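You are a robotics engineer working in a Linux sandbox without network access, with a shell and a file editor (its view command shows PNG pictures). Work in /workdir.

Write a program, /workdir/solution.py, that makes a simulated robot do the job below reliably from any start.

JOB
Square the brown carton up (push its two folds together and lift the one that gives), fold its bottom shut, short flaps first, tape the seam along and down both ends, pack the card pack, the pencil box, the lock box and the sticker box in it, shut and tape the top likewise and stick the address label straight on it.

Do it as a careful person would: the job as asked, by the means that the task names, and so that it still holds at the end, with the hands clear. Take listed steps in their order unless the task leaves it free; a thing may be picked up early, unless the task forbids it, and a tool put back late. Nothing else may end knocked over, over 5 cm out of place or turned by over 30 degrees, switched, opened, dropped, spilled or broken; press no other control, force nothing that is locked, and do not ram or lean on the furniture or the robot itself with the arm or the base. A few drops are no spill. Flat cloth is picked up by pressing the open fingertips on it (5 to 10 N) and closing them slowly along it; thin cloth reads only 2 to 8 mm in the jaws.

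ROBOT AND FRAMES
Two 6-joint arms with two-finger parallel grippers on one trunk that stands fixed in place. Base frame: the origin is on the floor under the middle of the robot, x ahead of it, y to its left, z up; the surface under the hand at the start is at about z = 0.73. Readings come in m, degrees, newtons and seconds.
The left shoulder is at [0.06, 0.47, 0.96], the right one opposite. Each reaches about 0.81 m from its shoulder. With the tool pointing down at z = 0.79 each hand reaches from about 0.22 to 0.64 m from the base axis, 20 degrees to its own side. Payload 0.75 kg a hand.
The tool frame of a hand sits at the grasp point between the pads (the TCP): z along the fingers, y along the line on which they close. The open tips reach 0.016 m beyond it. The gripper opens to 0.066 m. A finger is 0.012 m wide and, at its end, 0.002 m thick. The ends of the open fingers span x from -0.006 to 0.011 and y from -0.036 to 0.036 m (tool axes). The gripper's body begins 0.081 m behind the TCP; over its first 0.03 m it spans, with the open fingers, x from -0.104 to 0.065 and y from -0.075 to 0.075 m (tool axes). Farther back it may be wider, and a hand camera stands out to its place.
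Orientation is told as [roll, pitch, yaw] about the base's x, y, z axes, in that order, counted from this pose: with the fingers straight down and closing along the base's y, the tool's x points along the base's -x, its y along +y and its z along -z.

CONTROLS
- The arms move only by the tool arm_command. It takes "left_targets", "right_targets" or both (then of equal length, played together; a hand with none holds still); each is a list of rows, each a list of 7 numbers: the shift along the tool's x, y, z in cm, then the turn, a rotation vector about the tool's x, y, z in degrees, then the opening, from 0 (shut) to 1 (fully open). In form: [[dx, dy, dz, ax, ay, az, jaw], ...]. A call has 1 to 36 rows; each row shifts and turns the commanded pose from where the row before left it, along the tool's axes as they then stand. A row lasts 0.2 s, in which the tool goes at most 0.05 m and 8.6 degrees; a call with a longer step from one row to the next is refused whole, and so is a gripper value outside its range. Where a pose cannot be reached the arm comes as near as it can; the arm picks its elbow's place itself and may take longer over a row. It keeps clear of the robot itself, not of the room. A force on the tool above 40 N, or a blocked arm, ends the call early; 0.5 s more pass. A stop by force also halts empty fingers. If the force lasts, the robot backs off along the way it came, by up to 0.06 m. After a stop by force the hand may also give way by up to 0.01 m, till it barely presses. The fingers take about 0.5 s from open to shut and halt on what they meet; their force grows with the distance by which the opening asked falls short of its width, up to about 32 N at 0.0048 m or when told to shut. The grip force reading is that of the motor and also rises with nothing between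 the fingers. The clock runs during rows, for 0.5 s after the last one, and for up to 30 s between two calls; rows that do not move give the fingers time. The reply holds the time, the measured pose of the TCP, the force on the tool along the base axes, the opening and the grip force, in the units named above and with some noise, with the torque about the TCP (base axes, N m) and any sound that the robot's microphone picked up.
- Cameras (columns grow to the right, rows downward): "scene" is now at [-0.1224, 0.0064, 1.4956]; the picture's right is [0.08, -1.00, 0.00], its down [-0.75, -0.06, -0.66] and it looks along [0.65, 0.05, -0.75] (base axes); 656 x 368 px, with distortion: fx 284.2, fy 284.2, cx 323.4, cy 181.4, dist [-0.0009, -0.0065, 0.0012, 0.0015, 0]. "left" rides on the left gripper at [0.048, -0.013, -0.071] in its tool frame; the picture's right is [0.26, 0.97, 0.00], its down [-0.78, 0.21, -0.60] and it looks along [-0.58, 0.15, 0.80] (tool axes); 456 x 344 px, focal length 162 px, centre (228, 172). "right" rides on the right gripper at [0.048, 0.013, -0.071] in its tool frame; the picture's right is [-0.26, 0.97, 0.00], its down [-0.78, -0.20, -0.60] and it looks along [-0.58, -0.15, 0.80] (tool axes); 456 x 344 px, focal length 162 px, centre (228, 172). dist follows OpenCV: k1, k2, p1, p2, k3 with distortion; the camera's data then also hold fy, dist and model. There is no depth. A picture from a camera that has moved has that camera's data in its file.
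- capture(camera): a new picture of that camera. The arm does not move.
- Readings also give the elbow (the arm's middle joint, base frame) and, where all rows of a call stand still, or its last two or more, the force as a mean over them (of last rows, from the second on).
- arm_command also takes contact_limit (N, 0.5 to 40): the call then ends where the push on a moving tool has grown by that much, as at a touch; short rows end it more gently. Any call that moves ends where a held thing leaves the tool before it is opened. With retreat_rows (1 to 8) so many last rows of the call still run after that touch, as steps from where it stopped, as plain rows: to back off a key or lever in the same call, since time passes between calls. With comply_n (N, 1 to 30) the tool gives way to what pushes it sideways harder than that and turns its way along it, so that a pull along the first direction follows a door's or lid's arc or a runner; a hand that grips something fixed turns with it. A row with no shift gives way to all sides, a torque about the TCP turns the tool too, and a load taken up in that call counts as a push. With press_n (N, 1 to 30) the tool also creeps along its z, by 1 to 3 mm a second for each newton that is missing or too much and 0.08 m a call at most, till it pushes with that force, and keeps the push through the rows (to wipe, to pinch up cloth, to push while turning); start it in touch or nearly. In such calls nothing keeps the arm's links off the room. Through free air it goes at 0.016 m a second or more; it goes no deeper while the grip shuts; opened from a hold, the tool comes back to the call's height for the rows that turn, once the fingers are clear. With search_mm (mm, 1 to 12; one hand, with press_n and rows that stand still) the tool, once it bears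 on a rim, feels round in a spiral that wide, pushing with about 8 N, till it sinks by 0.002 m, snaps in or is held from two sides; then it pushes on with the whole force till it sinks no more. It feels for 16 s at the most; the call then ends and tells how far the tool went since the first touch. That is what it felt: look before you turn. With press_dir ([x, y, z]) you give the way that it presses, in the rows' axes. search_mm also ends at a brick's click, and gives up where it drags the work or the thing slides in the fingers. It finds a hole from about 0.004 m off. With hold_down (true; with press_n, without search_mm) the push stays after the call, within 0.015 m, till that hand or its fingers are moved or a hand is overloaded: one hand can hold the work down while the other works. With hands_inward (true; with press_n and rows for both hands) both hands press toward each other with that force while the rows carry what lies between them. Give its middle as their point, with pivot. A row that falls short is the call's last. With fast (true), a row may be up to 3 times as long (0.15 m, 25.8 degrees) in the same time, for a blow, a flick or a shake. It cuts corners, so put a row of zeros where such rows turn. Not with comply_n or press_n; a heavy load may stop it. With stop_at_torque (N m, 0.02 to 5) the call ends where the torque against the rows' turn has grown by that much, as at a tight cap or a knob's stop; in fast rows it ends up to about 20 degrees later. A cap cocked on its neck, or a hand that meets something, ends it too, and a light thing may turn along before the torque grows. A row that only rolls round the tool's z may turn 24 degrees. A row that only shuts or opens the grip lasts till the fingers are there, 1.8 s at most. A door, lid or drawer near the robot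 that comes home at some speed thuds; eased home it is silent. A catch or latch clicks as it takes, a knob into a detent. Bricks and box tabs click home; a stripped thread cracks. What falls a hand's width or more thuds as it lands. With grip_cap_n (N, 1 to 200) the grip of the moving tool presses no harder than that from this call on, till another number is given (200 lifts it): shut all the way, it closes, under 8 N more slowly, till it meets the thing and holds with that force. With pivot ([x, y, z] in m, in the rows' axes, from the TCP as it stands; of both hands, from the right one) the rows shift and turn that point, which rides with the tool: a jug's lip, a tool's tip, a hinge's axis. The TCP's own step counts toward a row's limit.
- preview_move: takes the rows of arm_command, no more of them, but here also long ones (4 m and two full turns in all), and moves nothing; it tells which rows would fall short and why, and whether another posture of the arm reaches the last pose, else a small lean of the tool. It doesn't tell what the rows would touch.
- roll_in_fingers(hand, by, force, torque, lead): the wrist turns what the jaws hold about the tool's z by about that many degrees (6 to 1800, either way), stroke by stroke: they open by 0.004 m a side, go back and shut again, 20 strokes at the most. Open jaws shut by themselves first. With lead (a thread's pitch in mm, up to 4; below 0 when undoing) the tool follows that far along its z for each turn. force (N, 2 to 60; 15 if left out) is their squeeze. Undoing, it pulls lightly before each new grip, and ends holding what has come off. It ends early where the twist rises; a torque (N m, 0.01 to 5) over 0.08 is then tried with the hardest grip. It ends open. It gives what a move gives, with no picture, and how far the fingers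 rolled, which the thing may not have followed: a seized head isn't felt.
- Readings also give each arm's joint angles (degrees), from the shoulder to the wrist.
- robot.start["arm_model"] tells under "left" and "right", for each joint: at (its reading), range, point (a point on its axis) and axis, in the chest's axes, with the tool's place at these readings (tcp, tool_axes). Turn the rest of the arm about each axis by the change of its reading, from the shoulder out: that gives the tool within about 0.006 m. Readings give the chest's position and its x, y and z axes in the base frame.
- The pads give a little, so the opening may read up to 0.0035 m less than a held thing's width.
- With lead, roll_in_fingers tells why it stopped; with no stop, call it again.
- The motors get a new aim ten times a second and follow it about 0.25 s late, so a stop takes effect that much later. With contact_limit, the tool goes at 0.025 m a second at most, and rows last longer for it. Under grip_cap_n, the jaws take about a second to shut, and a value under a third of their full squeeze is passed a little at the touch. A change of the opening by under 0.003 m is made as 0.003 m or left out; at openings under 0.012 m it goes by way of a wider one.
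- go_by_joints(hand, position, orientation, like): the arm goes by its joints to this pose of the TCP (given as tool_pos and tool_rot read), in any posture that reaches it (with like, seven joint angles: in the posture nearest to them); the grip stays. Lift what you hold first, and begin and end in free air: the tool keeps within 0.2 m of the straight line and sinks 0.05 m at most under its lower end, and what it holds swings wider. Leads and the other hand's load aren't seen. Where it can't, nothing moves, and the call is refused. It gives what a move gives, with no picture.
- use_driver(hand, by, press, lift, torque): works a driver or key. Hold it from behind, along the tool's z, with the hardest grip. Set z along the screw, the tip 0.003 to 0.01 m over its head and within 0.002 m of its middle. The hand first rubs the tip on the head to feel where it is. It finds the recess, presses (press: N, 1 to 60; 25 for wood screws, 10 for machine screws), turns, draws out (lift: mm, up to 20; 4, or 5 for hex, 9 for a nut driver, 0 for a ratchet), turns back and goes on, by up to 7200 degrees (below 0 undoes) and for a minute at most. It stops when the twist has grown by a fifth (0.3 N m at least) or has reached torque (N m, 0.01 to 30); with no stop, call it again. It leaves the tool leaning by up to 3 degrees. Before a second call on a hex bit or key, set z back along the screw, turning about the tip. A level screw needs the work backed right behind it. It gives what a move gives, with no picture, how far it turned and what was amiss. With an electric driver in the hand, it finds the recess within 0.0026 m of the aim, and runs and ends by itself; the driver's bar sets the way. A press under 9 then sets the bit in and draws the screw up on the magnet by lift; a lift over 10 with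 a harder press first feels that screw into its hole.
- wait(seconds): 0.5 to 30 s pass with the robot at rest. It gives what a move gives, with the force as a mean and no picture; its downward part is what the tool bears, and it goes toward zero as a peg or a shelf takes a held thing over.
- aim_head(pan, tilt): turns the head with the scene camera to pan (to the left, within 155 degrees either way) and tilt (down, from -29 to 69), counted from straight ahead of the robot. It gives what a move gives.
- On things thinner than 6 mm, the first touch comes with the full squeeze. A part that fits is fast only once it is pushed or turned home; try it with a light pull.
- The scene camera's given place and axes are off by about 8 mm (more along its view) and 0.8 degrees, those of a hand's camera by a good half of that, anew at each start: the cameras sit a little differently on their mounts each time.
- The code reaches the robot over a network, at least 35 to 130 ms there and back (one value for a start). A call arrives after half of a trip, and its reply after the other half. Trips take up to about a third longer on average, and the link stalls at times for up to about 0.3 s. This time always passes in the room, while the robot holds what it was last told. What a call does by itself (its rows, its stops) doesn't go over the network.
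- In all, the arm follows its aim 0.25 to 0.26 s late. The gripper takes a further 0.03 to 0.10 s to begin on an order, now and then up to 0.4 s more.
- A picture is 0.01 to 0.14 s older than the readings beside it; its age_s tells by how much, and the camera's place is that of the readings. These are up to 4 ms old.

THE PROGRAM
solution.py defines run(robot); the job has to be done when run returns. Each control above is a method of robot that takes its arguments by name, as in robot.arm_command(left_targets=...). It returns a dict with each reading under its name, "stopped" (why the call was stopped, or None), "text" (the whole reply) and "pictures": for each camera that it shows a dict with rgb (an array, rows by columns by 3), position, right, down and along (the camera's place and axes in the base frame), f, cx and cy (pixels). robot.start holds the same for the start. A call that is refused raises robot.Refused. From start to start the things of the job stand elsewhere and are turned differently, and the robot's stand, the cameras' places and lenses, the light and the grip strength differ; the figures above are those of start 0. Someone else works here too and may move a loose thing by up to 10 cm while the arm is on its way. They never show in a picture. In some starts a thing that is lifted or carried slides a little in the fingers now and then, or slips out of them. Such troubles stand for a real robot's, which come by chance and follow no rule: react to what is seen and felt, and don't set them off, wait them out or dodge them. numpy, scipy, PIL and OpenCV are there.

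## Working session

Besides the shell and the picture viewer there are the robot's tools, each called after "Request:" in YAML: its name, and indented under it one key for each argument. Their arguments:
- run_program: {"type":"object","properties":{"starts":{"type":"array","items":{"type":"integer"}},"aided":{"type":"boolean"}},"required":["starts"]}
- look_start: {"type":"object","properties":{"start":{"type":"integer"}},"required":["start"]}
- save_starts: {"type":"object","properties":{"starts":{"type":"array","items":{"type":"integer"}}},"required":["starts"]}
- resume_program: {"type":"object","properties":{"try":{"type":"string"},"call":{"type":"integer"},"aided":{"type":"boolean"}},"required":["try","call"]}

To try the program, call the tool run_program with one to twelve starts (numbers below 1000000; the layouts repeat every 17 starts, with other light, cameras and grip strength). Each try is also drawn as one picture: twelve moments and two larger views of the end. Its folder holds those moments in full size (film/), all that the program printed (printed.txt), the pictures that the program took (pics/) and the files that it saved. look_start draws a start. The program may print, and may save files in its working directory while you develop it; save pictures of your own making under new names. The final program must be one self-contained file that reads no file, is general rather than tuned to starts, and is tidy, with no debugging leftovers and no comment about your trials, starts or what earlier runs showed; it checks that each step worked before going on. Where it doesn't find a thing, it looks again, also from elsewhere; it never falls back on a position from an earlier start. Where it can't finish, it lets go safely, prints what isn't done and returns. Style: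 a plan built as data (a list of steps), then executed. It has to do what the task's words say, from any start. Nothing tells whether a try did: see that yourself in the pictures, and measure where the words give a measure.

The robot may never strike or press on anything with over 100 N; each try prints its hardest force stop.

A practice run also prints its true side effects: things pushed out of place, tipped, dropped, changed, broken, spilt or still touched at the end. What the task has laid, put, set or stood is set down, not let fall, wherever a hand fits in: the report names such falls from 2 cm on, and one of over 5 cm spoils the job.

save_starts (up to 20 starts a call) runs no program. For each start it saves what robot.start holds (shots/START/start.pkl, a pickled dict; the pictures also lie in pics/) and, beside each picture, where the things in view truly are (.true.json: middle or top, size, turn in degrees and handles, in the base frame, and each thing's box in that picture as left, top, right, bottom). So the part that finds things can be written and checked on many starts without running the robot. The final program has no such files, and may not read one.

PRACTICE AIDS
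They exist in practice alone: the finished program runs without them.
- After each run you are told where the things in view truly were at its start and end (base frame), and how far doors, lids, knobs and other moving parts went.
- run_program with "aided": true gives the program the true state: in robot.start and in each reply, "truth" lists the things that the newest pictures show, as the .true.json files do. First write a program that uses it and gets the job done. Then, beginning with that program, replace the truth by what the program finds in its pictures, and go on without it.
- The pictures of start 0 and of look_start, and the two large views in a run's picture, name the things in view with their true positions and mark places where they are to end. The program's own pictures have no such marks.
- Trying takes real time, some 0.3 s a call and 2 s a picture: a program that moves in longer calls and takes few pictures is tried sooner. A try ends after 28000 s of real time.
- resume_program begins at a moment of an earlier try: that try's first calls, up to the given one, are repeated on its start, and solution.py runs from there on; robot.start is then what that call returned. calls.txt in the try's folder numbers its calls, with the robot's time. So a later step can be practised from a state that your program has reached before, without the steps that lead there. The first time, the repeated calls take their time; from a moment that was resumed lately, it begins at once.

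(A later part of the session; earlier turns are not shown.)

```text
start 19: the program ran to its end; ended at 58 s after 32 calls; force stops 0; side effects: none; picture: runs/072_start19/film.png
truly, at the start (base frame, m): brown carton middle [0.331, -0.217, 0.732], turned -84.0 degrees; card pack middle [0.332, 0.184, 0.742], turned 138.0 degrees; brown carton inside top [0.292, -0.221, 0.808], turned -84.0 degrees; pencil box middle [0.416, 0.005, 0.739], turned -109.0 degrees; lock box middle [0.464, 0.171, 0.746], turned -12.0 degrees; sticker box middle [0.318, 0.034, 0.744], turned 61.0 degrees; address label middle [0.545, 0.053, 0.806], turned -96.0 degrees; brown carton back wall middle [0.347, -0.366, 0.741], turned to 178.0 degrees (shut 90.0, open 0.0); brown carton back top flap middle [0.43, -0.357, 0.741], turned to 0.0 degrees (shut 90.0, open 0.0); brown carton back bottom flap middle [0.263, -0.375, 0.741], turned to 0.0 degrees (shut 90.0, open 0.0); brown carton front top flap middle [0.414, -0.208, 0.732], turned to 0.0 degrees (shut 90.0, open 0.0); brown carton left wall middle [0.328, -0.187, 0.738], turned to 2.0 degrees (shut 90.0, open 0.0); brown carton left top flap middle [0.407, -0.179, 0.738], turned to 0.0 degrees (shut 90.0, open 0.0); brown carton front bottom flap middle [0.248, -0.226, 0.732], turned to 0.0 degrees (shut 90.0, open 0.0); brown carton left bottom flap middle [0.248, -0.195, 0.738], turned to 0.0 degrees (shut 90.0, open 0.0); label feeder middle [0.598, 0.047, 0.767], turned -96.0 degrees
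truly, at the end (base frame, m): brown carton middle [0.331, -0.217, 0.732], turned -84.0 degrees; card pack middle [0.332, 0.184, 0.742], turned 138.0 degrees; brown carton inside top [0.292, -0.221, 0.808], turned -84.0 degrees; pencil box middle [0.416, 0.005, 0.739], turned -109.0 degrees; lock box middle [0.464, 0.171, 0.746], turned -12.0 degrees; sticker box middle [0.318, 0.034, 0.744], turned 61.0 degrees; address label middle [0.545, 0.053, 0.806], turned -96.0 degrees; red tape gun middle [0.409, -0.562, 0.759], turned 36.0 degrees; brown carton back wall middle [0.347, -0.366, 0.741], turned to 178.0 degrees (shut 90.0, open 0.0); brown carton back top flap middle [0.43, -0.357, 0.741], turned to 0.0 degrees (shut 90.0, open 0.0); brown carton back bottom flap middle [0.263, -0.375, 0.741], turned to 0.0 degrees (shut 90.0, open 0.0); brown carton front top flap middle [0.414, -0.208, 0.732], turned to 0.0 degrees (shut 90.0, open 0.0); brown carton front bottom flap middle [0.248, -0.226, 0.732], turned to 0.0 degrees (shut 90.0, open 0.0); brown carton left wall middle [0.328, -0.187, 0.738], turned to 2.0 degrees (shut 90.0, open 0.0); brown carton left top flap middle [0.407, -0.179, 0.738], turned to 0.0 degrees (shut 90.0, open 0.0); brown carton left bottom flap middle [0.248, -0.195, 0.738], turned to 0.0 degrees (shut 90.0, open 0.0)
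truly, parts that move: brown carton back wall turns from 90 (shut) to 0 (open) degrees: 178 at the start, 178 to 178 on the way, 178 at the end; brown carton back top flap turns from 90 (shut) to 0 (open) degrees: 0 at the start, 0 to 0 on the way, 0 at the end; brown carton back bottom flap turns from 90 (shut) to 0 (open) degrees: 0 at the start, 0 to 0 on the way, 0 at the end; brown carton front top flap turns from 90 (shut) to 0 (open) degrees: 0 at the start, 0 to 0 on the way, 0 at the end; brown carton left wall turns from 90 (shut) to 0 (open) degrees: 2 at the start, 2 to 2 on the way, 2 at the end; brown carton left top flap turns from 90 (shut) to 0 (open) degrees: 0 at the start, 0 to 0 on the way, 0 at the end; brown carton front bottom flap turns from 90 (shut) to 0 (open) degrees: 0 at the start, 0 to 0 on the way, 0 at the end; brown carton left bottom flap turns from 90 (shut) to 0 (open) degrees: 0 at the start, 0 to 0 on the way, 0 at the end
#4 5s body:travel l 347,361,991 e 1,0,-3 F 5,-2,1 g 65.9 | r 346,-363,990 e -1,-2,-4 F 5,2,1 g 65.9 | 
#6 10s body:travel l 458,149,895 e -2,3,-10 F -8,3,0 g 65.9 | r 464,-136,899 e -3,-1,-10 F -9,-7,-1 g 65.9 | 
#9 14s body:travel l 289,108,995 e 0,2,-6 F 4,-6,1 g 65.9 | r 421,-231,879 e -2,-2,-10 F 6,2,-1 g 65.9 | 
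#13 24s body:travel l 289,149,899 e -2,4,-4 F 2,-3,-3 g 65.9 | r 301,-204,882 e -3,-2,-5 F 3,3,-4 g 65.9 | 
#17 34s body:travel l 421,69,948 e 1,2,-10 F -10,10,-3 g 65.9 | r 287,-155,978 e 0,-2,-7 F -1,-4,-1 g 65.9 | 
#20 39s body:travel l 455,205,890 e -3,2,-12 F 7,-1,-3 g 65.9 | r 321,-128,957 e -1,-4,-8 F -4,-5,-2 g 65.9 | 
#23 44s body:travel l 286,74,967 e -2,0,-8 F 3,-5,1 g 65.9 | r 461,-275,892 e -3,-4,-8 F -5,-0,1 g 65.9 | 
#26 49s body:travel l 347,362,991 e -0,2,-3 F 5,-3,1 g 65.9 | r 345,-362,989 e -2,-2,-5 F 4,0,1 g 65.9 | 
#28 50s body:settle l 345,361,992 e -2,1,-1 F 5,-1,2 g 65.9 | r 344,-360,992 e -3,0,-2 F -1,0,-3 g 65.9 | 
#29 51s body:settle l 346,360,993 e -1,-0,-1 F -0,0,-2 g 65.9 | r 348,-360,993 e 1,0,-0 F -4,-1,-1 g 65.9 | 
#30 57s body:travel r 359,-450,946 e -1,1,-4 F -4,-0,-1 g 65.9 | 
   SHORT right hand o row 1 (row 1: joint 6 at its end (1 is at the shoulder); short by 0.011 m and 2.0 degrees)
Traceback (most recent call last):
  File "solution.py", line 729, in run
    try: body(LOG)
         ~~~~^^^^^
  File "solution.py", line 744, in body
    H.travel({'right':T([.36,-.45,.95],DOWN@Rz(180))}); H.view('right'); H.settle('right',within=.001)
                                                                         ~~~~~~~~^^^^^^^^^^^^^^^^^^^^^
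  File "solution.py", line 606, in settle
    self.play({hand: [self.aim[hand]] for hand in off})
    ~~~~~~~~~^^^^^^^^^^^^^^^^^^^^^^^^^^^^^^^^^^^^^^^^^^
  File "solution.py", line 706, in play
    n = len(s.heard); ok = _play(s, paths, jaws, **o); fr = sys._getframe(1)
                           ~~~~~^^^^^^^^^^^^^^^^^^^^^
  File "solution.py", line 572, in play
    raise Trouble(f"the {short[0]} arm fell short of its aim")
<run_path>.Trouble: the right arm fell short of its aim
real 57
.
.
.
.
.
.
.
.
.
.
.
.

start 20: the program ran to its end; ended at 57 s after 32 calls; force stops 0; side effects: none; picture: runs/072_start20/film.png
truly, at the start (base frame, m): brown carton middle [0.359, -0.141, 0.732], turned -107.0 degrees; card pack middle [0.226, 0.067, 0.742], turned 90.0 degrees; brown carton inside top [0.321, -0.129, 0.808], turned -107.0 degrees; pencil box middle [0.23, 0.187, 0.739], turned -130.0 degrees; lock box middle [0.367, 0.175, 0.746], turned -114.0 degrees; sticker box middle [0.324, 0.07, 0.744], turned -90.0 degrees; address label middle [0.509, 0.091, 0.806], turned -72.0 degrees; brown carton left wall middle [0.368, -0.112, 0.738], turned to 2.0 degrees (shut 90.0, open 0.0); brown carton left top flap middle [0.445, -0.136, 0.738], turned to 0.0 degrees (shut 90.0, open 0.0); brown carton front top flap middle [0.439, -0.166, 0.732], turned to 0.0 degrees (shut 90.0, open 0.0); brown carton back wall middle [0.314, -0.284, 0.741], turned to 178.0 degrees (shut 90.0, open 0.0); brown carton back top flap middle [0.394, -0.309, 0.741], turned to 0.0 degrees (shut 90.0, open 0.0); brown carton left bottom flap middle [0.292, -0.088, 0.738], turned to 0.0 degrees (shut 90.0, open 0.0); brown carton front bottom flap middle [0.279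, -0.116, 0.732], turned to 0.0 degrees (shut 90.0, open 0.0); brown carton back bottom flap middle [0.234, -0.259, 0.741], turned to 0.0 degrees (shut 90.0, open 0.0); label feeder middle [0.56, 0.107, 0.767], turned -72.0 degrees
truly, at the end (base frame, m): card pack middle [0.226, 0.067, 0.742], turned 90.0 degrees; brown carton inside top [0.321, -0.129, 0.808], turned -107.0 degrees; pencil box middle [0.23, 0.187, 0.739], turned -130.0 degrees; lock box middle [0.367, 0.175, 0.746], turned -114.0 degrees; sticker box middle [0.324, 0.07, 0.744], turned -90.0 degrees; address label middle [0.509, 0.091, 0.806], turned -72.0 degrees; brown carton back top flap middle [0.394, -0.309, 0.741], turned to 0.0 degrees (shut 90.0, open 0.0); red tape gun middle [0.448, -0.599, 0.759], turned -7.0 degrees; brown carton back wall middle [0.314, -0.284, 0.741], turned to 178.0 degrees (shut 90.0, open 0.0); brown carton back bottom flap middle [0.234, -0.259, 0.741], turned to 0.0 degrees (shut 90.0, open 0.0); brown carton front top flap middle [0.439, -0.166, 0.732], turned to 0.0 degrees (shut 90.0, open 0.0); brown carton left top flap middle [0.445, -0.136, 0.738], turned to 0.0 degrees (shut 90.0, open 0.0); carton leaflet middle [0.695, -0.272, 0.863], turned -94.0 degrees; brown carton left wall middle [0.368, -0.112, 0.738], turned to 2.0 degrees (shut 90.0, open 0.0); label feeder middle [0.56, 0.107, 0.767], turned -72.0 degrees; brown carton front bottom flap middle [0.279, -0.116, 0.732], turned to 0.0 degrees (shut 90.0, open 0.0)
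truly, parts that move: brown carton left wall turns from 90 (shut) to 0 (open) degrees: 2 at the start, 2 to 2 on the way, 2 at the end; brown carton left top flap turns from 90 (shut) to 0 (open) degrees: 0 at the start, 0 to 0 on the way, 0 at the end; brown carton front top flap turns from 90 (shut) to 0 (open) degrees: 0 at the start, 0 to 0 on the way, 0 at the end; brown carton back wall turns from 90 (shut) to 0 (open) degrees: 178 at the start, 178 to 178 on the way, 178 at the end; brown carton back top flap turns from 90 (shut) to 0 (open) degrees: 0 at the start, 0 to 0 on the way, 0 at the end; brown carton left bottom flap turns from 90 (shut) to 0 (open) degrees: 0 at the start, 0 to 0 on the way, 0 at the end; brown carton front bottom flap turns from 90 (shut) to 0 (open) degrees: 0 at the start, 0 to 0 on the way, 0 at the end; brown carton back bottom flap turns from 90 (shut) to 0 (open) degrees: 0 at the start, 0 to 0 on the way, 0 at the end
#4 5s body:travel l 345,362,988 e -2,2,-6 F 4,-2,1 g 65.9 | r 345,-360,989 e -2,0,-5 F 4,1,2 g 65.9 | 
#6 10s body:travel l 457,149,895 e -4,3,-10 F -7,4,0 g 65.9 | r 464,-138,899 e -3,-4,-10 F -8,-6,-1 g 65.9 | 
#9 13s body:travel l 289,107,995 e 0,1,-6 F 3,-6,0 g 65.9 | r 421,-232,880 e -2,-3,-9 F 6,3,-3 g 65.9 | 
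#13 24s body:travel l 289,149,899 e -3,4,-4 F 4,-3,-3 g 65.9 | r 301,-204,882 e -3,-3,-5 F 4,3,-2 g 65.9 | 
#17 34s body:travel l 419,69,946 e -2,3,-12 F -9,8,-2 g 65.9 | r 288,-155,977 e 1,-3,-8 F -1,-5,-2 g 65.9 | 
#20 39s body:travel l 455,207,890 e -3,4,-11 F 7,-2,-4 g 65.9 | r 320,-127,956 e -3,-3,-8 F -3,-6,-1 g 65.9 | 
#23 44s body:travel l 285,74,969 e -3,1,-7 F 2,-5,0 g 65.9 | r 462,-273,893 e -2,-2,-7 F -5,-1,1 g 65.9 | 
#26 49s body:travel l 346,363,991 e -1,2,-2 F 4,-3,1 g 65.9 | r 345,-361,990 e -2,-1,-3 F 5,-0,1 g 65.9 | 
#28 50s body:settle l 346,361,994 e -1,0,-0 F -0,-1,-4 g 65.9 | r 346,-360,994 e -1,0,0 F 1,-0,-3 g 65.9 | 
#29 51s body:settle l 348,360,995 e 1,-0,2 F 2,-1,-0 g 65.9 | r 346,-360,992 e -1,0,-2 F -5,-0,-2 g 65.9 | 
#30 56s body:travel r 360,-450,948 e 0,-1,-2 F -0,-0,2 g 65.9 | 
   SHORT right hand o row 1 (row 1: joint 6 at its end (1 is at the shoulder); short by 0.008 m and 2.0 degrees)
Traceback (most recent call last):
  File "solution.py", line 729, in run
    try: body(LOG)
         ~~~~^^^^^
  File "solution.py", line 744, in body
    H.travel({'right':T([.36,-.45,.95],DOWN@Rz(180))}); H.view('right'); H.settle('right',within=.001)
                                                                         ~~~~~~~~^^^^^^^^^^^^^^^^^^^^^
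  File "solution.py", line 606, in settle
    self.play({hand: [self.aim[hand]] for hand in off})
    ~~~~~~~~~^^^^^^^^^^^^^^^^^^^^^^^^^^^^^^^^^^^^^^^^^^
  File "solution.py", line 706, in play
    n = len(s.heard); ok = _play(s, paths, jaws, **o); fr = sys._getframe(1)
                           ~~~~~^^^^^^^^^^^^^^^^^^^^^
  File "solution.py", line 572, in play
    raise Trouble(f"the {short[0]} arm fell short of its aim")
<run_path>.Trouble: the right arm fell short of its aim
real 56
.
.
.
.
.
.
.
.
.
.
.
.

start 38: the program ran to its end; ended at 57 s after 32 calls; force stops 0; side effects: none; picture: runs/072_start38/film.png
truly, at the start (base frame, m): brown carton middle [0.387, -0.125, 0.732], turned -90.0 degrees; card pack middle [0.268, 0.144, 0.742], turned -98.0 degrees; brown carton inside top [0.347, -0.125, 0.808], turned -90.0 degrees; pencil box middle [0.395, 0.068, 0.739], turned -7.0 degrees; lock box middle [0.321, 0.248, 0.746], turned 62.0 degrees; sticker box middle [0.466, 0.265, 0.744], turned -93.0 degrees; address label middle [0.53, 0.11, 0.806], turned -90.0 degrees; brown carton left bottom flap middle [0.307, -0.095, 0.738], turned to 0.0 degrees (shut 90.0, open 0.0); brown carton front bottom flap middle [0.303, -0.125, 0.732], turned to 0.0 degrees (shut 90.0, open 0.0); brown carton left wall middle [0.387, -0.095, 0.738], turned to 2.0 degrees (shut 90.0, open 0.0); brown carton back bottom flap middle [0.303, -0.275, 0.741], turned to 0.0 degrees (shut 90.0, open 0.0); brown carton back wall middle [0.387, -0.275, 0.741], turned to 178.0 degrees (shut 90.0, open 0.0); brown carton left top flap middle [0.467, -0.095, 0.738], turned to 0.0 degrees (shut 90.0, open 0.0); brown carton front top flap middle [0.471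, -0.125, 0.732], turned to 0.0 degrees (shut 90.0, open 0.0); brown carton back top flap middle [0.471, -0.275, 0.741], turned to 0.0 degrees (shut 90.0, open 0.0); label feeder middle [0.583, 0.11, 0.767], turned -90.0 degrees
truly, at the end (base frame, m): brown carton middle [0.387, -0.125, 0.732], turned -90.0 degrees; card pack middle [0.268, 0.144, 0.742], turned -98.0 degrees; brown carton inside top [0.347, -0.125, 0.808], turned -90.0 degrees; pencil box middle [0.395, 0.068, 0.739], turned -7.0 degrees; lock box middle [0.321, 0.248, 0.746], turned 62.0 degrees; sticker box middle [0.466, 0.265, 0.744], turned -93.0 degrees; address label middle [0.53, 0.11, 0.806], turned -90.0 degrees; red tape gun middle [0.406, -0.526, 0.759], turned 10.0 degrees; brown carton right wall middle [0.387, -0.305, 0.734], turned to 2.0 degrees (shut 90.0, open 0.0); brown carton back wall middle [0.387, -0.275, 0.741], turned to 178.0 degrees (shut 90.0, open 0.0); brown carton back bottom flap middle [0.303, -0.275, 0.741], turned to 0.0 degrees (shut 90.0, open 0.0); brown carton right top flap middle [0.467, -0.305, 0.734], turned to -0.0 degrees (shut 90.0, open 0.0); brown carton back top flap middle [0.471, -0.275, 0.741], turned to 0.0 degrees (shut 90.0, open 0.0); brown carton front bottom flap middle [0.303, -0.125, 0.732], turned to 0.0 degrees (shut 90.0, open 0.0); brown carton front top flap middle [0.471, -0.125, 0.732], turned to 0.0 degrees (shut 90.0, open 0.0); brown carton left wall middle [0.387, -0.095, 0.738], turned to 2.0 degrees (shut 90.0, open 0.0)
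truly, parts that move: brown carton left bottom flap turns from 90 (shut) to 0 (open) degrees: 0 at the start, 0 to 0 on the way, 0 at the end; brown carton front bottom flap turns from 90 (shut) to 0 (open) degrees: 0 at the start, 0 to 0 on the way, 0 at the end; brown carton left wall turns from 90 (shut) to 0 (open) degrees: 2 at the start, 2 to 2 on the way, 2 at the end; brown carton back bottom flap turns from 90 (shut) to 0 (open) degrees: 0 at the start, 0 to 0 on the way, 0 at the end; brown carton back wall turns from 90 (shut) to 0 (open) degrees: 178 at the start, 178 to 178 on the way, 178 at the end; brown carton left top flap turns from 90 (shut) to 0 (open) degrees: 0 at the start, 0 to 0 on the way, 0 at the end; brown carton front top flap turns from 90 (shut) to 0 (open) degrees: 0 at the start, 0 to 0 on the way, 0 at the end; brown carton back top flap turns from 90 (shut) to 0 (open) degrees: 0 at the start, 0 to 0 on the way, 0 at the end
#4 5s body:travel l 344,362,990 e -3,1,-4 F 4,-3,2 g 65.9 | r 346,-361,989 e -1,-1,-5 F 5,2,1 g 65.9 | 
#6 10s body:travel l 458,151,895 e -2,5,-10 F -7,3,2 g 65.9 | r 467,-136,900 e 0,-2,-9 F -8,-6,-2 g 65.9 | 
#9 13s body:travel l 288,108,993 e -0,2,-8 F 3,-6,0 g 65.9 | r 422,-232,878 e -1,-3,-11 F 6,2,-2 g 65.9 | 
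#13 23s body:travel l 289,148,899 e -2,2,-4 F 2,-2,-2 g 65.9 | r 302,-204,881 e -2,-3,-6 F 3,2,-3 g 65.9 | 
#17 34s body:travel l 420,70,948 e -0,4,-10 F -8,8,-2 g 65.9 | r 286,-155,978 e -0,-3,-8 F -1,-4,-0 g 65.9 | 
#20 39s body:travel l 456,207,890 e -3,4,-11 F 5,-1,-2 g 65.9 | r 321,-128,955 e -1,-3,-9 F -4,-5,-0 g 65.9 | 
#23 44s body:travel l 288,78,969 e -1,4,-7 F 3,-5,-0 g 65.9 | r 460,-273,890 e -4,-2,-9 F -4,-0,0 g 65.9 | 
#26 49s body:travel l 346,361,989 e -1,0,-4 F 4,-1,1 g 65.9 | r 344,-362,990 e -3,-1,-4 F 4,0,1 g 65.9 | 
#28 50s body:settle l 346,362,993 e -1,2,-1 F -0,-1,-3 g 65.9 | r 347,-361,995 e 0,0,1 F -2,-0,-2 g 65.9 | 
#29 51s body:settle l 348,360,996 e 1,-1,3 F 0,0,-2 g 65.9 | r 348,-360,995 e 1,1,2 F 2,-0,-2 g 65.9 | 
#30 56s body:travel r 358,-449,948 e -2,1,-2 F -2,0,0 g 65.9 | 
   SHORT right hand o row 1 (row 1: joint 6 at its end (1 is at the shoulder); short by 0.006 m and 2.0 degrees)
Traceback (most recent call last):
  File "solution.py", line 729, in run
    try: body(LOG)
         ~~~~^^^^^
  File "solution.py", line 744, in body
    H.travel({'right':T([.36,-.45,.95],DOWN@Rz(180))}); H.view('right'); H.settle('right',within=.001)
                                                                         ~~~~~~~~^^^^^^^^^^^^^^^^^^^^^
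  File "solution.py", line 606, in settle
    self.play({hand: [self.aim[hand]] for hand in off})
    ~~~~~~~~~^^^^^^^^^^^^^^^^^^^^^^^^^^^^^^^^^^^^^^^^^^
  File "solution.py", line 706, in play
    n = len(s.heard); ok = _play(s, paths, jaws, **o); fr = sys._getframe(1)
                           ~~~~~^^^^^^^^^^^^^^^^^^^^^
  File "solution.py", line 572, in play
    raise Trouble(f"the {short[0]} arm fell short of its aim")
<run_path>.Trouble: the right arm fell short of its aim
real 57
.
.
.
.
.
.
.
.
.
.
.
.

start 22: the program ran to its end; ended at 57 s after 32 calls; force stops 0; side effects: none; picture: runs/072_start22/film.png
truly, at the start (base frame, m): brown carton middle [0.437, -0.175, 0.732], turned -90.0 degrees; card pack middle [0.358, 0.052, 0.742], turned -109.0 degrees; brown carton inside top [0.397, -0.175, 0.808], turned -90.0 degrees; pencil box middle [0.478, 0.019, 0.739], turned 134.0 degrees; lock box middle [0.33, 0.179, 0.746], turned 126.0 degrees; sticker box middle [0.502, 0.18, 0.744], turned 69.0 degrees; address label middle [0.58, 0.06, 0.806], turned -90.0 degrees; brown carton left bottom flap middle [0.357, -0.145, 0.738], turned to 0.0 degrees (shut 90.0, open 0.0); brown carton front bottom flap middle [0.353, -0.175, 0.732], turned to 0.0 degrees (shut 90.0, open 0.0); brown carton left wall middle [0.437, -0.145, 0.738], turned to 2.0 degrees (shut 90.0, open 0.0); brown carton back bottom flap middle [0.353, -0.325, 0.741], turned to 0.0 degrees (shut 90.0, open 0.0); brown carton left top flap middle [0.517, -0.145, 0.738], turned to 0.0 degrees (shut 90.0, open 0.0); brown carton back wall middle [0.437, -0.325, 0.741], turned to 178.0 degrees (shut 90.0, open 0.0); brown carton front top flap middle [0.521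, -0.175, 0.732], turned to 0.0 degrees (shut 90.0, open 0.0); label feeder middle [0.633, 0.06, 0.767], turned -90.0 degrees; brown carton back top flap middle [0.521, -0.325, 0.741], turned to 0.0 degrees (shut 90.0, open 0.0)
truly, at the end (base frame, m): brown carton middle [0.437, -0.175, 0.732], turned -90.0 degrees; card pack middle [0.358, 0.052, 0.742], turned -109.0 degrees; brown carton inside top [0.397, -0.175, 0.808], turned -90.0 degrees; pencil box middle [0.478, 0.019, 0.739], turned 134.0 degrees; lock box middle [0.33, 0.179, 0.746], turned 126.0 degrees; sticker box middle [0.502, 0.18, 0.744], turned 69.0 degrees; address label middle [0.58, 0.06, 0.806], turned -90.0 degrees; brown carton back bottom flap middle [0.353, -0.325, 0.741], turned to 0.0 degrees (shut 90.0, open 0.0); red tape gun middle [0.456, -0.576, 0.759], turned 10.0 degrees; brown carton back wall middle [0.437, -0.325, 0.741], turned to 178.0 degrees (shut 90.0, open 0.0); brown carton back top flap middle [0.521, -0.325, 0.741], turned to 0.0 degrees (shut 90.0, open 0.0); brown carton front bottom flap middle [0.353, -0.175, 0.732], turned to 0.0 degrees (shut 90.0, open 0.0); brown carton left bottom flap middle [0.357, -0.145, 0.738], turned to 0.0 degrees (shut 90.0, open 0.0); brown carton left wall middle [0.437, -0.145, 0.738], turned to 2.0 degrees (shut 90.0, open 0.0); brown carton front top flap middle [0.521, -0.175, 0.732], turned to 0.0 degrees (shut 90.0, open 0.0); brown carton left top flap middle [0.517, -0.145, 0.738], turned to 0.0 degrees (shut 90.0, open 0.0)
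truly, parts that move: brown carton left bottom flap turns from 90 (shut) to 0 (open) degrees: 0 at the start, 0 to 0 on the way, 0 at the end; brown carton front bottom flap turns from 90 (shut) to 0 (open) degrees: 0 at the start, 0 to 0 on the way, 0 at the end; brown carton left wall turns from 90 (shut) to 0 (open) degrees: 2 at the start, 2 to 2 on the way, 2 at the end; brown carton back bottom flap turns from 90 (shut) to 0 (open) degrees: 0 at the start, 0 to 0 on the way, 0 at the end; brown carton left top flap turns from 90 (shut) to 0 (open) degrees: 0 at the start, 0 to 0 on the way, 0 at the end; brown carton back wall turns from 90 (shut) to 0 (open) degrees: 178 at the start, 178 to 178 on the way, 178 at the end; brown carton front top flap turns from 90 (shut) to 0 (open) degrees: 0 at the start, 0 to 0 on the way, 0 at the end; brown carton back top flap turns from 90 (shut) to 0 (open) degrees: 0 at the start, 0 to 0 on the way, 0 at the end
#4 5s body:travel l 346,361,991 e -1,0,-2 F 5,-2,1 g 66.1 | r 345,-361,991 e -2,-0,-2 F 5,2,2 g 66.1 | 
#6 10s body:travel l 458,152,894 e -3,5,-11 F -6,3,1 g 66.1 | r 465,-138,898 e -2,-3,-11 F -10,-6,-2 g 66.1 | 
#9 13s body:travel l 289,109,995 e 1,3,-6 F 3,-6,0 g 66.1 | r 421,-231,880 e -2,-2,-9 F 6,3,-2 g 66.1 | 
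#13 24s body:travel l 288,147,899 e -3,2,-4 F 3,-3,-3 g 66.1 | r 302,-203,882 e -2,-2,-5 F 3,3,-3 g 66.1 | 
#17 34s body:travel l 422,71,947 e 1,4,-11 F -9,9,-2 g 66.1 | r 285,-155,977 e -2,-2,-8 F -2,-4,-0 g 66.1 | 
#20 39s body:travel l 454,206,889 e -4,3,-12 F 6,-2,-2 g 66.1 | r 319,-127,955 e -3,-2,-9 F -4,-6,0 g 66.1 | 
#23 44s body:travel l 290,78,968 e 1,4,-8 F 3,-4,-1 g 66.1 | r 459,-274,892 e -5,-3,-7 F -7,-1,1 g 66.1 | 
#26 49s body:travel l 344,363,991 e -2,3,-2 F 4,-2,1 g 66.1 | r 347,-363,990 e -0,-2,-3 F 6,-0,1 g 66.1 | 
#28 50s body:settle l 346,362,990 e -1,1,-4 F -4,2,-1 g 66.1 | r 346,-362,993 e -1,-1,-0 F 2,-1,-2 g 66.1 | 
#29 51s body:settle l 346,359,994 e -1,-2,1 F 0,0,-3 g 66.1 | r 346,-360,991 e -1,1,-3 F -5,-0,-3 g 66.1 | 
#30 56s body:travel r 358,-450,946 e -2,-0,-4 F -4,0,-1 g 66.1 | 
   SHORT right hand o row 1 (row 1: joint 6 at its end (1 is at the shoulder); short by 0.01 m and 2.0 degrees)
Traceback (most recent call last):
  File "solution.py", line 729, in run
    try: body(LOG)
         ~~~~^^^^^
  File "solution.py", line 744, in body
    H.travel({'right':T([.36,-.45,.95],DOWN@Rz(180))}); H.view('right'); H.settle('right',within=.001)
                                                                         ~~~~~~~~^^^^^^^^^^^^^^^^^^^^^
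  File "solution.py", line 606, in settle
    self.play({hand: [self.aim[hand]] for hand in off})
    ~~~~~~~~~^^^^^^^^^^^^^^^^^^^^^^^^^^^^^^^^^^^^^^^^^^
  File "solution.py", line 706, in play
    n = len(s.heard); ok = _play(s, paths, jaws, **o); fr = sys._getframe(1)
                           ~~~~~^^^^^^^^^^^^^^^^^^^^^
  File "solution.py", line 572, in play
    raise Trouble(f"the {short[0]} arm fell short of its aim")
<run_path>.Trouble: the right arm fell short of its aim
real 56
.
.
.
.
.
.
.
.
.
.
.
.

start 23: the program ran to its end; ended at 59 s after 32 calls; force stops 0; side effects: none; picture: runs/072_start23/film.png
truly, at the start (base frame, m): card pack middle [0.413, 0.239, 0.742], turned 15.0 degrees; brown carton inside top [0.474, -0.181, 0.808], turned -103.0 degrees; pencil box middle [0.509, 0.035, 0.739], turned -113.0 degrees; lock box middle [0.508, 0.134, 0.746], turned 0.0 degrees; sticker box middle [0.314, 0.01, 0.744], turned -122.0 degrees; address label middle [0.601, 0.111, 0.806], turned -60.0 degrees; brown carton left bottom flap middle [0.442, -0.142, 0.738], turned to 0.0 degrees (shut 90.0, open 0.0); brown carton front bottom flap middle [0.431, -0.17, 0.732], turned to 0.0 degrees (shut 90.0, open 0.0); brown carton back bottom flap middle [0.396, -0.316, 0.741], turned to 0.0 degrees (shut 90.0, open 0.0); brown carton left wall middle [0.519, -0.16, 0.738], turned to 2.0 degrees (shut 90.0, open 0.0); brown carton back wall middle [0.478, -0.336, 0.741], turned to 178.0 degrees (shut 90.0, open 0.0); brown carton left top flap middle [0.597, -0.179, 0.738], turned to 0.0 degrees (shut 90.0, open 0.0); brown carton front top flap middle [0.594, -0.209, 0.732], turned to 0.0 degrees (shut 90.0, open 0.0);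 brown carton back top flap middle [0.56, -0.355, 0.741], turned to 0.0 degrees (shut 90.0, open 0.0)
truly, at the end (base frame, m): card pack middle [0.413, 0.239, 0.742], turned 15.0 degrees; brown carton inside top [0.474, -0.181, 0.808], turned -103.0 degrees; pencil box middle [0.509, 0.035, 0.739], turned -113.0 degrees; lock box middle [0.508, 0.134, 0.746], turned 0.0 degrees; sticker box middle [0.314, 0.01, 0.744], turned -122.0 degrees; address label middle [0.601, 0.111, 0.806], turned -60.0 degrees; brown carton back bottom flap middle [0.396, -0.316, 0.741], turned to 0.0 degrees (shut 90.0, open 0.0); brown carton back wall middle [0.478, -0.336, 0.741], turned to 178.0 degrees (shut 90.0, open 0.0); red tape gun middle [0.48, -0.61, 0.759], turned 11.0 degrees; brown carton back top flap middle [0.56, -0.355, 0.741], turned to 0.0 degrees (shut 90.0, open 0.0); brown carton front bottom flap middle [0.431, -0.17, 0.732], turned to 0.0 degrees (shut 90.0, open 0.0); brown carton left bottom flap middle [0.442, -0.142, 0.738], turned to 0.0 degrees (shut 90.0, open 0.0); brown carton left wall middle [0.519, -0.16, 0.738], turned to 2.0 degrees (shut 90.0, open 0.0); brown carton front top flap middle [0.594, -0.209, 0.732], turned to 0.0 degrees (shut 90.0, open 0.0); brown carton left top flap middle [0.597, -0.179, 0.738], turned to 0.0 degrees (shut 90.0, open 0.0); label feeder middle [0.647, 0.138, 0.767], turned -60.0 degrees
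truly, parts that move: brown carton left bottom flap turns from 90 (shut) to 0 (open) degrees: 0 at the start, 0 to 0 on the way, 0 at the end; brown carton front bottom flap turns from 90 (shut) to 0 (open) degrees: 0 at the start, 0 to 0 on the way, 0 at the end; brown carton back bottom flap turns from 90 (shut) to 0 (open) degrees: 0 at the start, 0 to 0 on the way, 0 at the end; brown carton left wall turns from 90 (shut) to 0 (open) degrees: 2 at the start, 2 to 2 on the way, 2 at the end; brown carton back wall turns from 90 (shut) to 0 (open) degrees: 178 at the start, 178 to 178 on the way, 178 at the end; brown carton left top flap turns from 90 (shut) to 0 (open) degrees: 0 at the start, 0 to 0 on the way, 0 at the end; brown carton front top flap turns from 90 (shut) to 0 (open) degrees: 0 at the start, 0 to 0 on the way, 0 at the end; brown carton back top flap turns from 90 (shut) to 0 (open) degrees: 0 at the start, 0 to 0 on the way, 0 at the end
#4 6s body:travel l 346,363,988 e -1,2,-5 F 5,-1,2 g 65.9 | r 346,-361,990 e -1,-0,-4 F 5,2,1 g 65.9 | 
#6 10s body:travel l 458,151,894 e -2,4,-11 F -8,3,-0 g 65.9 | r 465,-136,898 e -2,-2,-11 F -9,-6,-2 g 65.9 | 
#9 14s body:travel l 288,107,994 e -0,2,-7 F 4,-6,1 g 65.9 | r 421,-231,880 e -2,-2,-10 F 5,3,-2 g 65.9 | 
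#13 25s body:travel l 288,149,899 e -4,4,-4 F 3,-4,-3 g 65.9 | r 300,-204,883 e -3,-2,-4 F 3,2,-1 g 65.9 | 
#17 35s body:travel l 421,71,948 e 0,4,-10 F -10,8,-3 g 65.9 | r 286,-155,977 e -1,-2,-8 F -2,-5,-2 g 65.9 | 
#20 40s body:travel l 456,206,890 e -3,3,-11 F 6,-2,-2 g 65.9 | r 321,-128,955 e -1,-3,-10 F -3,-4,-2 g 65.9 | 
#23 45s body:travel l 287,73,969 e -2,0,-7 F 2,-3,0 g 65.9 | r 460,-274,890 e -4,-3,-10 F -6,-1,1 g 65.9 | 
#26 50s body:travel l 345,361,990 e -2,0,-3 F 4,-3,0 g 65.9 | r 347,-362,990 e -0,-1,-4 F 3,1,1 g 65.9 | 
#28 51s body:settle l 346,361,992 e -1,1,-2 F -1,-0,-3 g 65.9 | r 346,-361,992 e -1,-1,-2 F 0,-1,-2 g 65.9 | 
#29 52s body:settle l 347,361,994 e 0,0,-0 F -1,-1,-2 g 65.9 | r 345,-360,992 e -2,1,-2 F -5,-2,-2 g 65.9 | 
#30 58s body:travel r 357,-450,945 e -3,1,-5 F -3,-0,-2 g 65.9 | 
   SHORT right hand o row 1 (row 1: joint 6 at its end (1 is at the shoulder); short by 0.013 m and 3.0 degrees)
Traceback (most recent call last):
  File "solution.py", line 729, in run
    try: body(LOG)
         ~~~~^^^^^
  File "solution.py", line 744, in body
    H.travel({'right':T([.36,-.45,.95],DOWN@Rz(180))}); H.view('right'); H.settle('right',within=.001)
                                                                         ~~~~~~~~^^^^^^^^^^^^^^^^^^^^^
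  File "solution.py", line 606, in settle
    self.play({hand: [self.aim[hand]] for hand in off})
    ~~~~~~~~~^^^^^^^^^^^^^^^^^^^^^^^^^^^^^^^^^^^^^^^^^^
  File "solution.py", line 706, in play
    n = len(s.heard); ok = _play(s, paths, jaws, **o); fr = sys._getframe(1)
                           ~~~~~^^^^^^^^^^^^^^^^^^^^^
  File "solution.py", line 572, in play
    raise Trouble(f"the {short[0]} arm fell short of its aim")
<run_path>.Trouble: the right arm fell short of its aim
real 58
.
.
.
.
.
.
.
.
.
.
.
.

start 24: the program ran to its end; ended at 57 s after 32 calls; force stops 0; side effects: none; picture: runs/072_start24/film.png
truly, at the start (base frame, m): brown carton middle [0.437, -0.225, 0.732], turned -90.0 degrees; card pack middle [0.388, -0.025, 0.742], turned -67.0 degrees; brown carton inside top [0.397, -0.225, 0.808], turned -90.0 degrees; pencil box middle [0.51, -0.033, 0.739], turned 86.0 degrees; lock box middle [0.345, 0.16, 0.746], turned -77.0 degrees; sticker box middle [0.44, 0.176, 0.744], turned -127.0 degrees; address label middle [0.58, 0.01, 0.806], turned -90.0 degrees; brown carton back bottom flap middle [0.353, -0.375, 0.741], turned to 0.0 degrees (shut 90.0, open 0.0); brown carton back wall middle [0.437, -0.375, 0.741], turned to 178.0 degrees (shut 90.0, open 0.0); brown carton front bottom flap middle [0.353, -0.225, 0.732], turned to 0.0 degrees (shut 90.0, open 0.0); brown carton left bottom flap middle [0.357, -0.195, 0.738], turned to 0.0 degrees (shut 90.0, open 0.0); brown carton left wall middle [0.437, -0.195, 0.738], turned to 2.0 degrees (shut 90.0, open 0.0); brown carton back top flap middle [0.521, -0.375, 0.741], turned to 0.0 degrees (shut 90.0, open 0.0); brown carton front top flap middle [0.521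, -0.225, 0.732], turned to 0.0 degrees (shut 90.0, open 0.0); brown carton left top flap middle [0.517, -0.195, 0.738], turned to 0.0 degrees (shut 90.0, open 0.0); label feeder middle [0.633, 0.01, 0.767], turned -90.0 degrees
truly, at the end (base frame, m): brown carton middle [0.437, -0.225, 0.732], turned -90.0 degrees; card pack middle [0.388, -0.025, 0.742], turned -67.0 degrees; brown carton inside top [0.397, -0.225, 0.808], turned -90.0 degrees; pencil box middle [0.51, -0.033, 0.739], turned 86.0 degrees; lock box middle [0.345, 0.16, 0.746], turned -77.0 degrees; sticker box middle [0.44, 0.176, 0.744], turned -127.0 degrees; address label middle [0.58, 0.01, 0.806], turned -90.0 degrees; brown carton back bottom flap middle [0.353, -0.375, 0.741], turned to 0.0 degrees (shut 90.0, open 0.0); brown carton back wall middle [0.437, -0.375, 0.741], turned to 178.0 degrees (shut 90.0, open 0.0); brown carton back top flap middle [0.521, -0.375, 0.741], turned to 0.0 degrees (shut 90.0, open 0.0); red tape gun middle [0.456, -0.626, 0.759], turned 10.0 degrees; brown carton front bottom flap middle [0.353, -0.225, 0.732], turned to 0.0 degrees (shut 90.0, open 0.0); brown carton left bottom flap middle [0.357, -0.195, 0.738], turned to 0.0 degrees (shut 90.0, open 0.0); brown carton left wall middle [0.437, -0.195, 0.738], turned to 2.0 degrees (shut 90.0, open 0.0); brown carton front top flap middle [0.521, -0.225, 0.732], turned to 0.0 degrees (shut 90.0, open 0.0); brown carton left top flap middle [0.517, -0.195, 0.738], turned to 0.0 degrees (shut 90.0, open 0.0)
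truly, parts that move: brown carton back bottom flap turns from 90 (shut) to 0 (open) degrees: 0 at the start, 0 to 0 on the way, 0 at the end; brown carton back wall turns from 90 (shut) to 0 (open) degrees: 178 at the start, 178 to 178 on the way, 178 at the end; brown carton front bottom flap turns from 90 (shut) to 0 (open) degrees: 0 at the start, 0 to 0 on the way, 0 at the end; brown carton left bottom flap turns from 90 (shut) to 0 (open) degrees: 0 at the start, 0 to 0 on the way, 0 at the end; brown carton left wall turns from 90 (shut) to 0 (open) degrees: 2 at the start, 2 to 2 on the way, 2 at the end; brown carton back top flap turns from 90 (shut) to 0 (open) degrees: 0 at the start, 0 to 0 on the way, 0 at the end; brown carton front top flap turns from 90 (shut) to 0 (open) degrees: 0 at the start, 0 to 0 on the way, 0 at the end; brown carton left top flap turns from 90 (shut) to 0 (open) degrees: 0 at the start, 0 to 0 on the way, 0 at the end
#4 5s body:travel l 345,362,990 e -1,1,-4 F 4,-1,1 g 66.0 | r 344,-363,990 e -3,-3,-4 F 5,2,2 g 66.0 | 
#6 10s body:travel l 458,151,894 e -3,4,-10 F -6,4,1 g 66.0 | r 464,-136,900 e -3,-1,-9 F -9,-6,-1 g 66.0 | 
#9 14s body:travel l 289,109,995 e 1,3,-6 F 2,-5,0 g 66.0 | r 420,-231,881 e -3,-2,-9 F 5,2,-2 g 66.0 | 
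#13 24s body:travel l 290,148,898 e -2,3,-5 F 2,-4,-3 g 66.0 | r 301,-203,882 e -3,-2,-4 F 4,1,-2 g 66.0 | 
#17 34s body:travel l 420,69,948 e -0,2,-10 F -9,8,-2 g 66.0 | r 286,-155,976 e -1,-3,-9 F -2,-4,-2 g 66.0 | 
#20 39s body:travel l 456,206,890 e -2,3,-11 F 6,-1,-4 g 66.0 | r 321,-127,956 e -1,-3,-8 F -3,-4,-0 g 66.0 | 
#23 44s body:travel l 289,74,968 e 1,1,-7 F 4,-5,-0 g 66.0 | r 460,-276,891 e -4,-4,-9 F -6,-0,1 g 66.0 | 
#26 49s body:travel l 344,363,990 e -3,3,-4 F 5,-2,1 g 66.0 | r 347,-362,990 e -0,-2,-4 F 4,1,2 g 66.0 | 
#28 50s body:settle l 347,362,991 e -0,1,-2 F -4,1,-2 g 66.0 | r 346,-361,992 e -1,-0,-1 F 1,-0,-4 g 66.0 | 
#29 51s body:settle l 348,361,994 e 1,1,1 F 0,1,-3 g 66.0 | r 348,-360,995 e 1,0,1 F 1,1,-2 g 66.0 | 
#30 56s body:travel r 358,-449,946 e -2,1,-4 F -4,0,-0 g 66.0 | 
   SHORT right hand o row 1 (row 1: joint 6 at its end (1 is at the shoulder); short by 0.011 m and 2.0 degrees)
Traceback (most recent call last):
  File "solution.py", line 729, in run
    try: body(LOG)
         ~~~~^^^^^
  File "solution.py", line 744, in body
    H.travel({'right':T([.36,-.45,.95],DOWN@Rz(180))}); H.view('right'); H.settle('right',within=.001)
                                                                         ~~~~~~~~^^^^^^^^^^^^^^^^^^^^^
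  File "solution.py", line 606, in settle
    self.play({hand: [self.aim[hand]] for hand in off})
    ~~~~~~~~~^^^^^^^^^^^^^^^^^^^^^^^^^^^^^^^^^^^^^^^^^^
  File "solution.py", line 706, in play
    n = len(s.heard); ok = _play(s, paths, jaws, **o); fr = sys._getframe(1)
                           ~~~~~^^^^^^^^^^^^^^^^^^^^^
  File "solution.py", line 572, in play
    raise Trouble(f"the {short[0]} arm fell short of its aim")
<run_path>.Trouble: the right arm fell short of its aim
real 60
.
.
.
.
.
.
.
.
.
.
.
.

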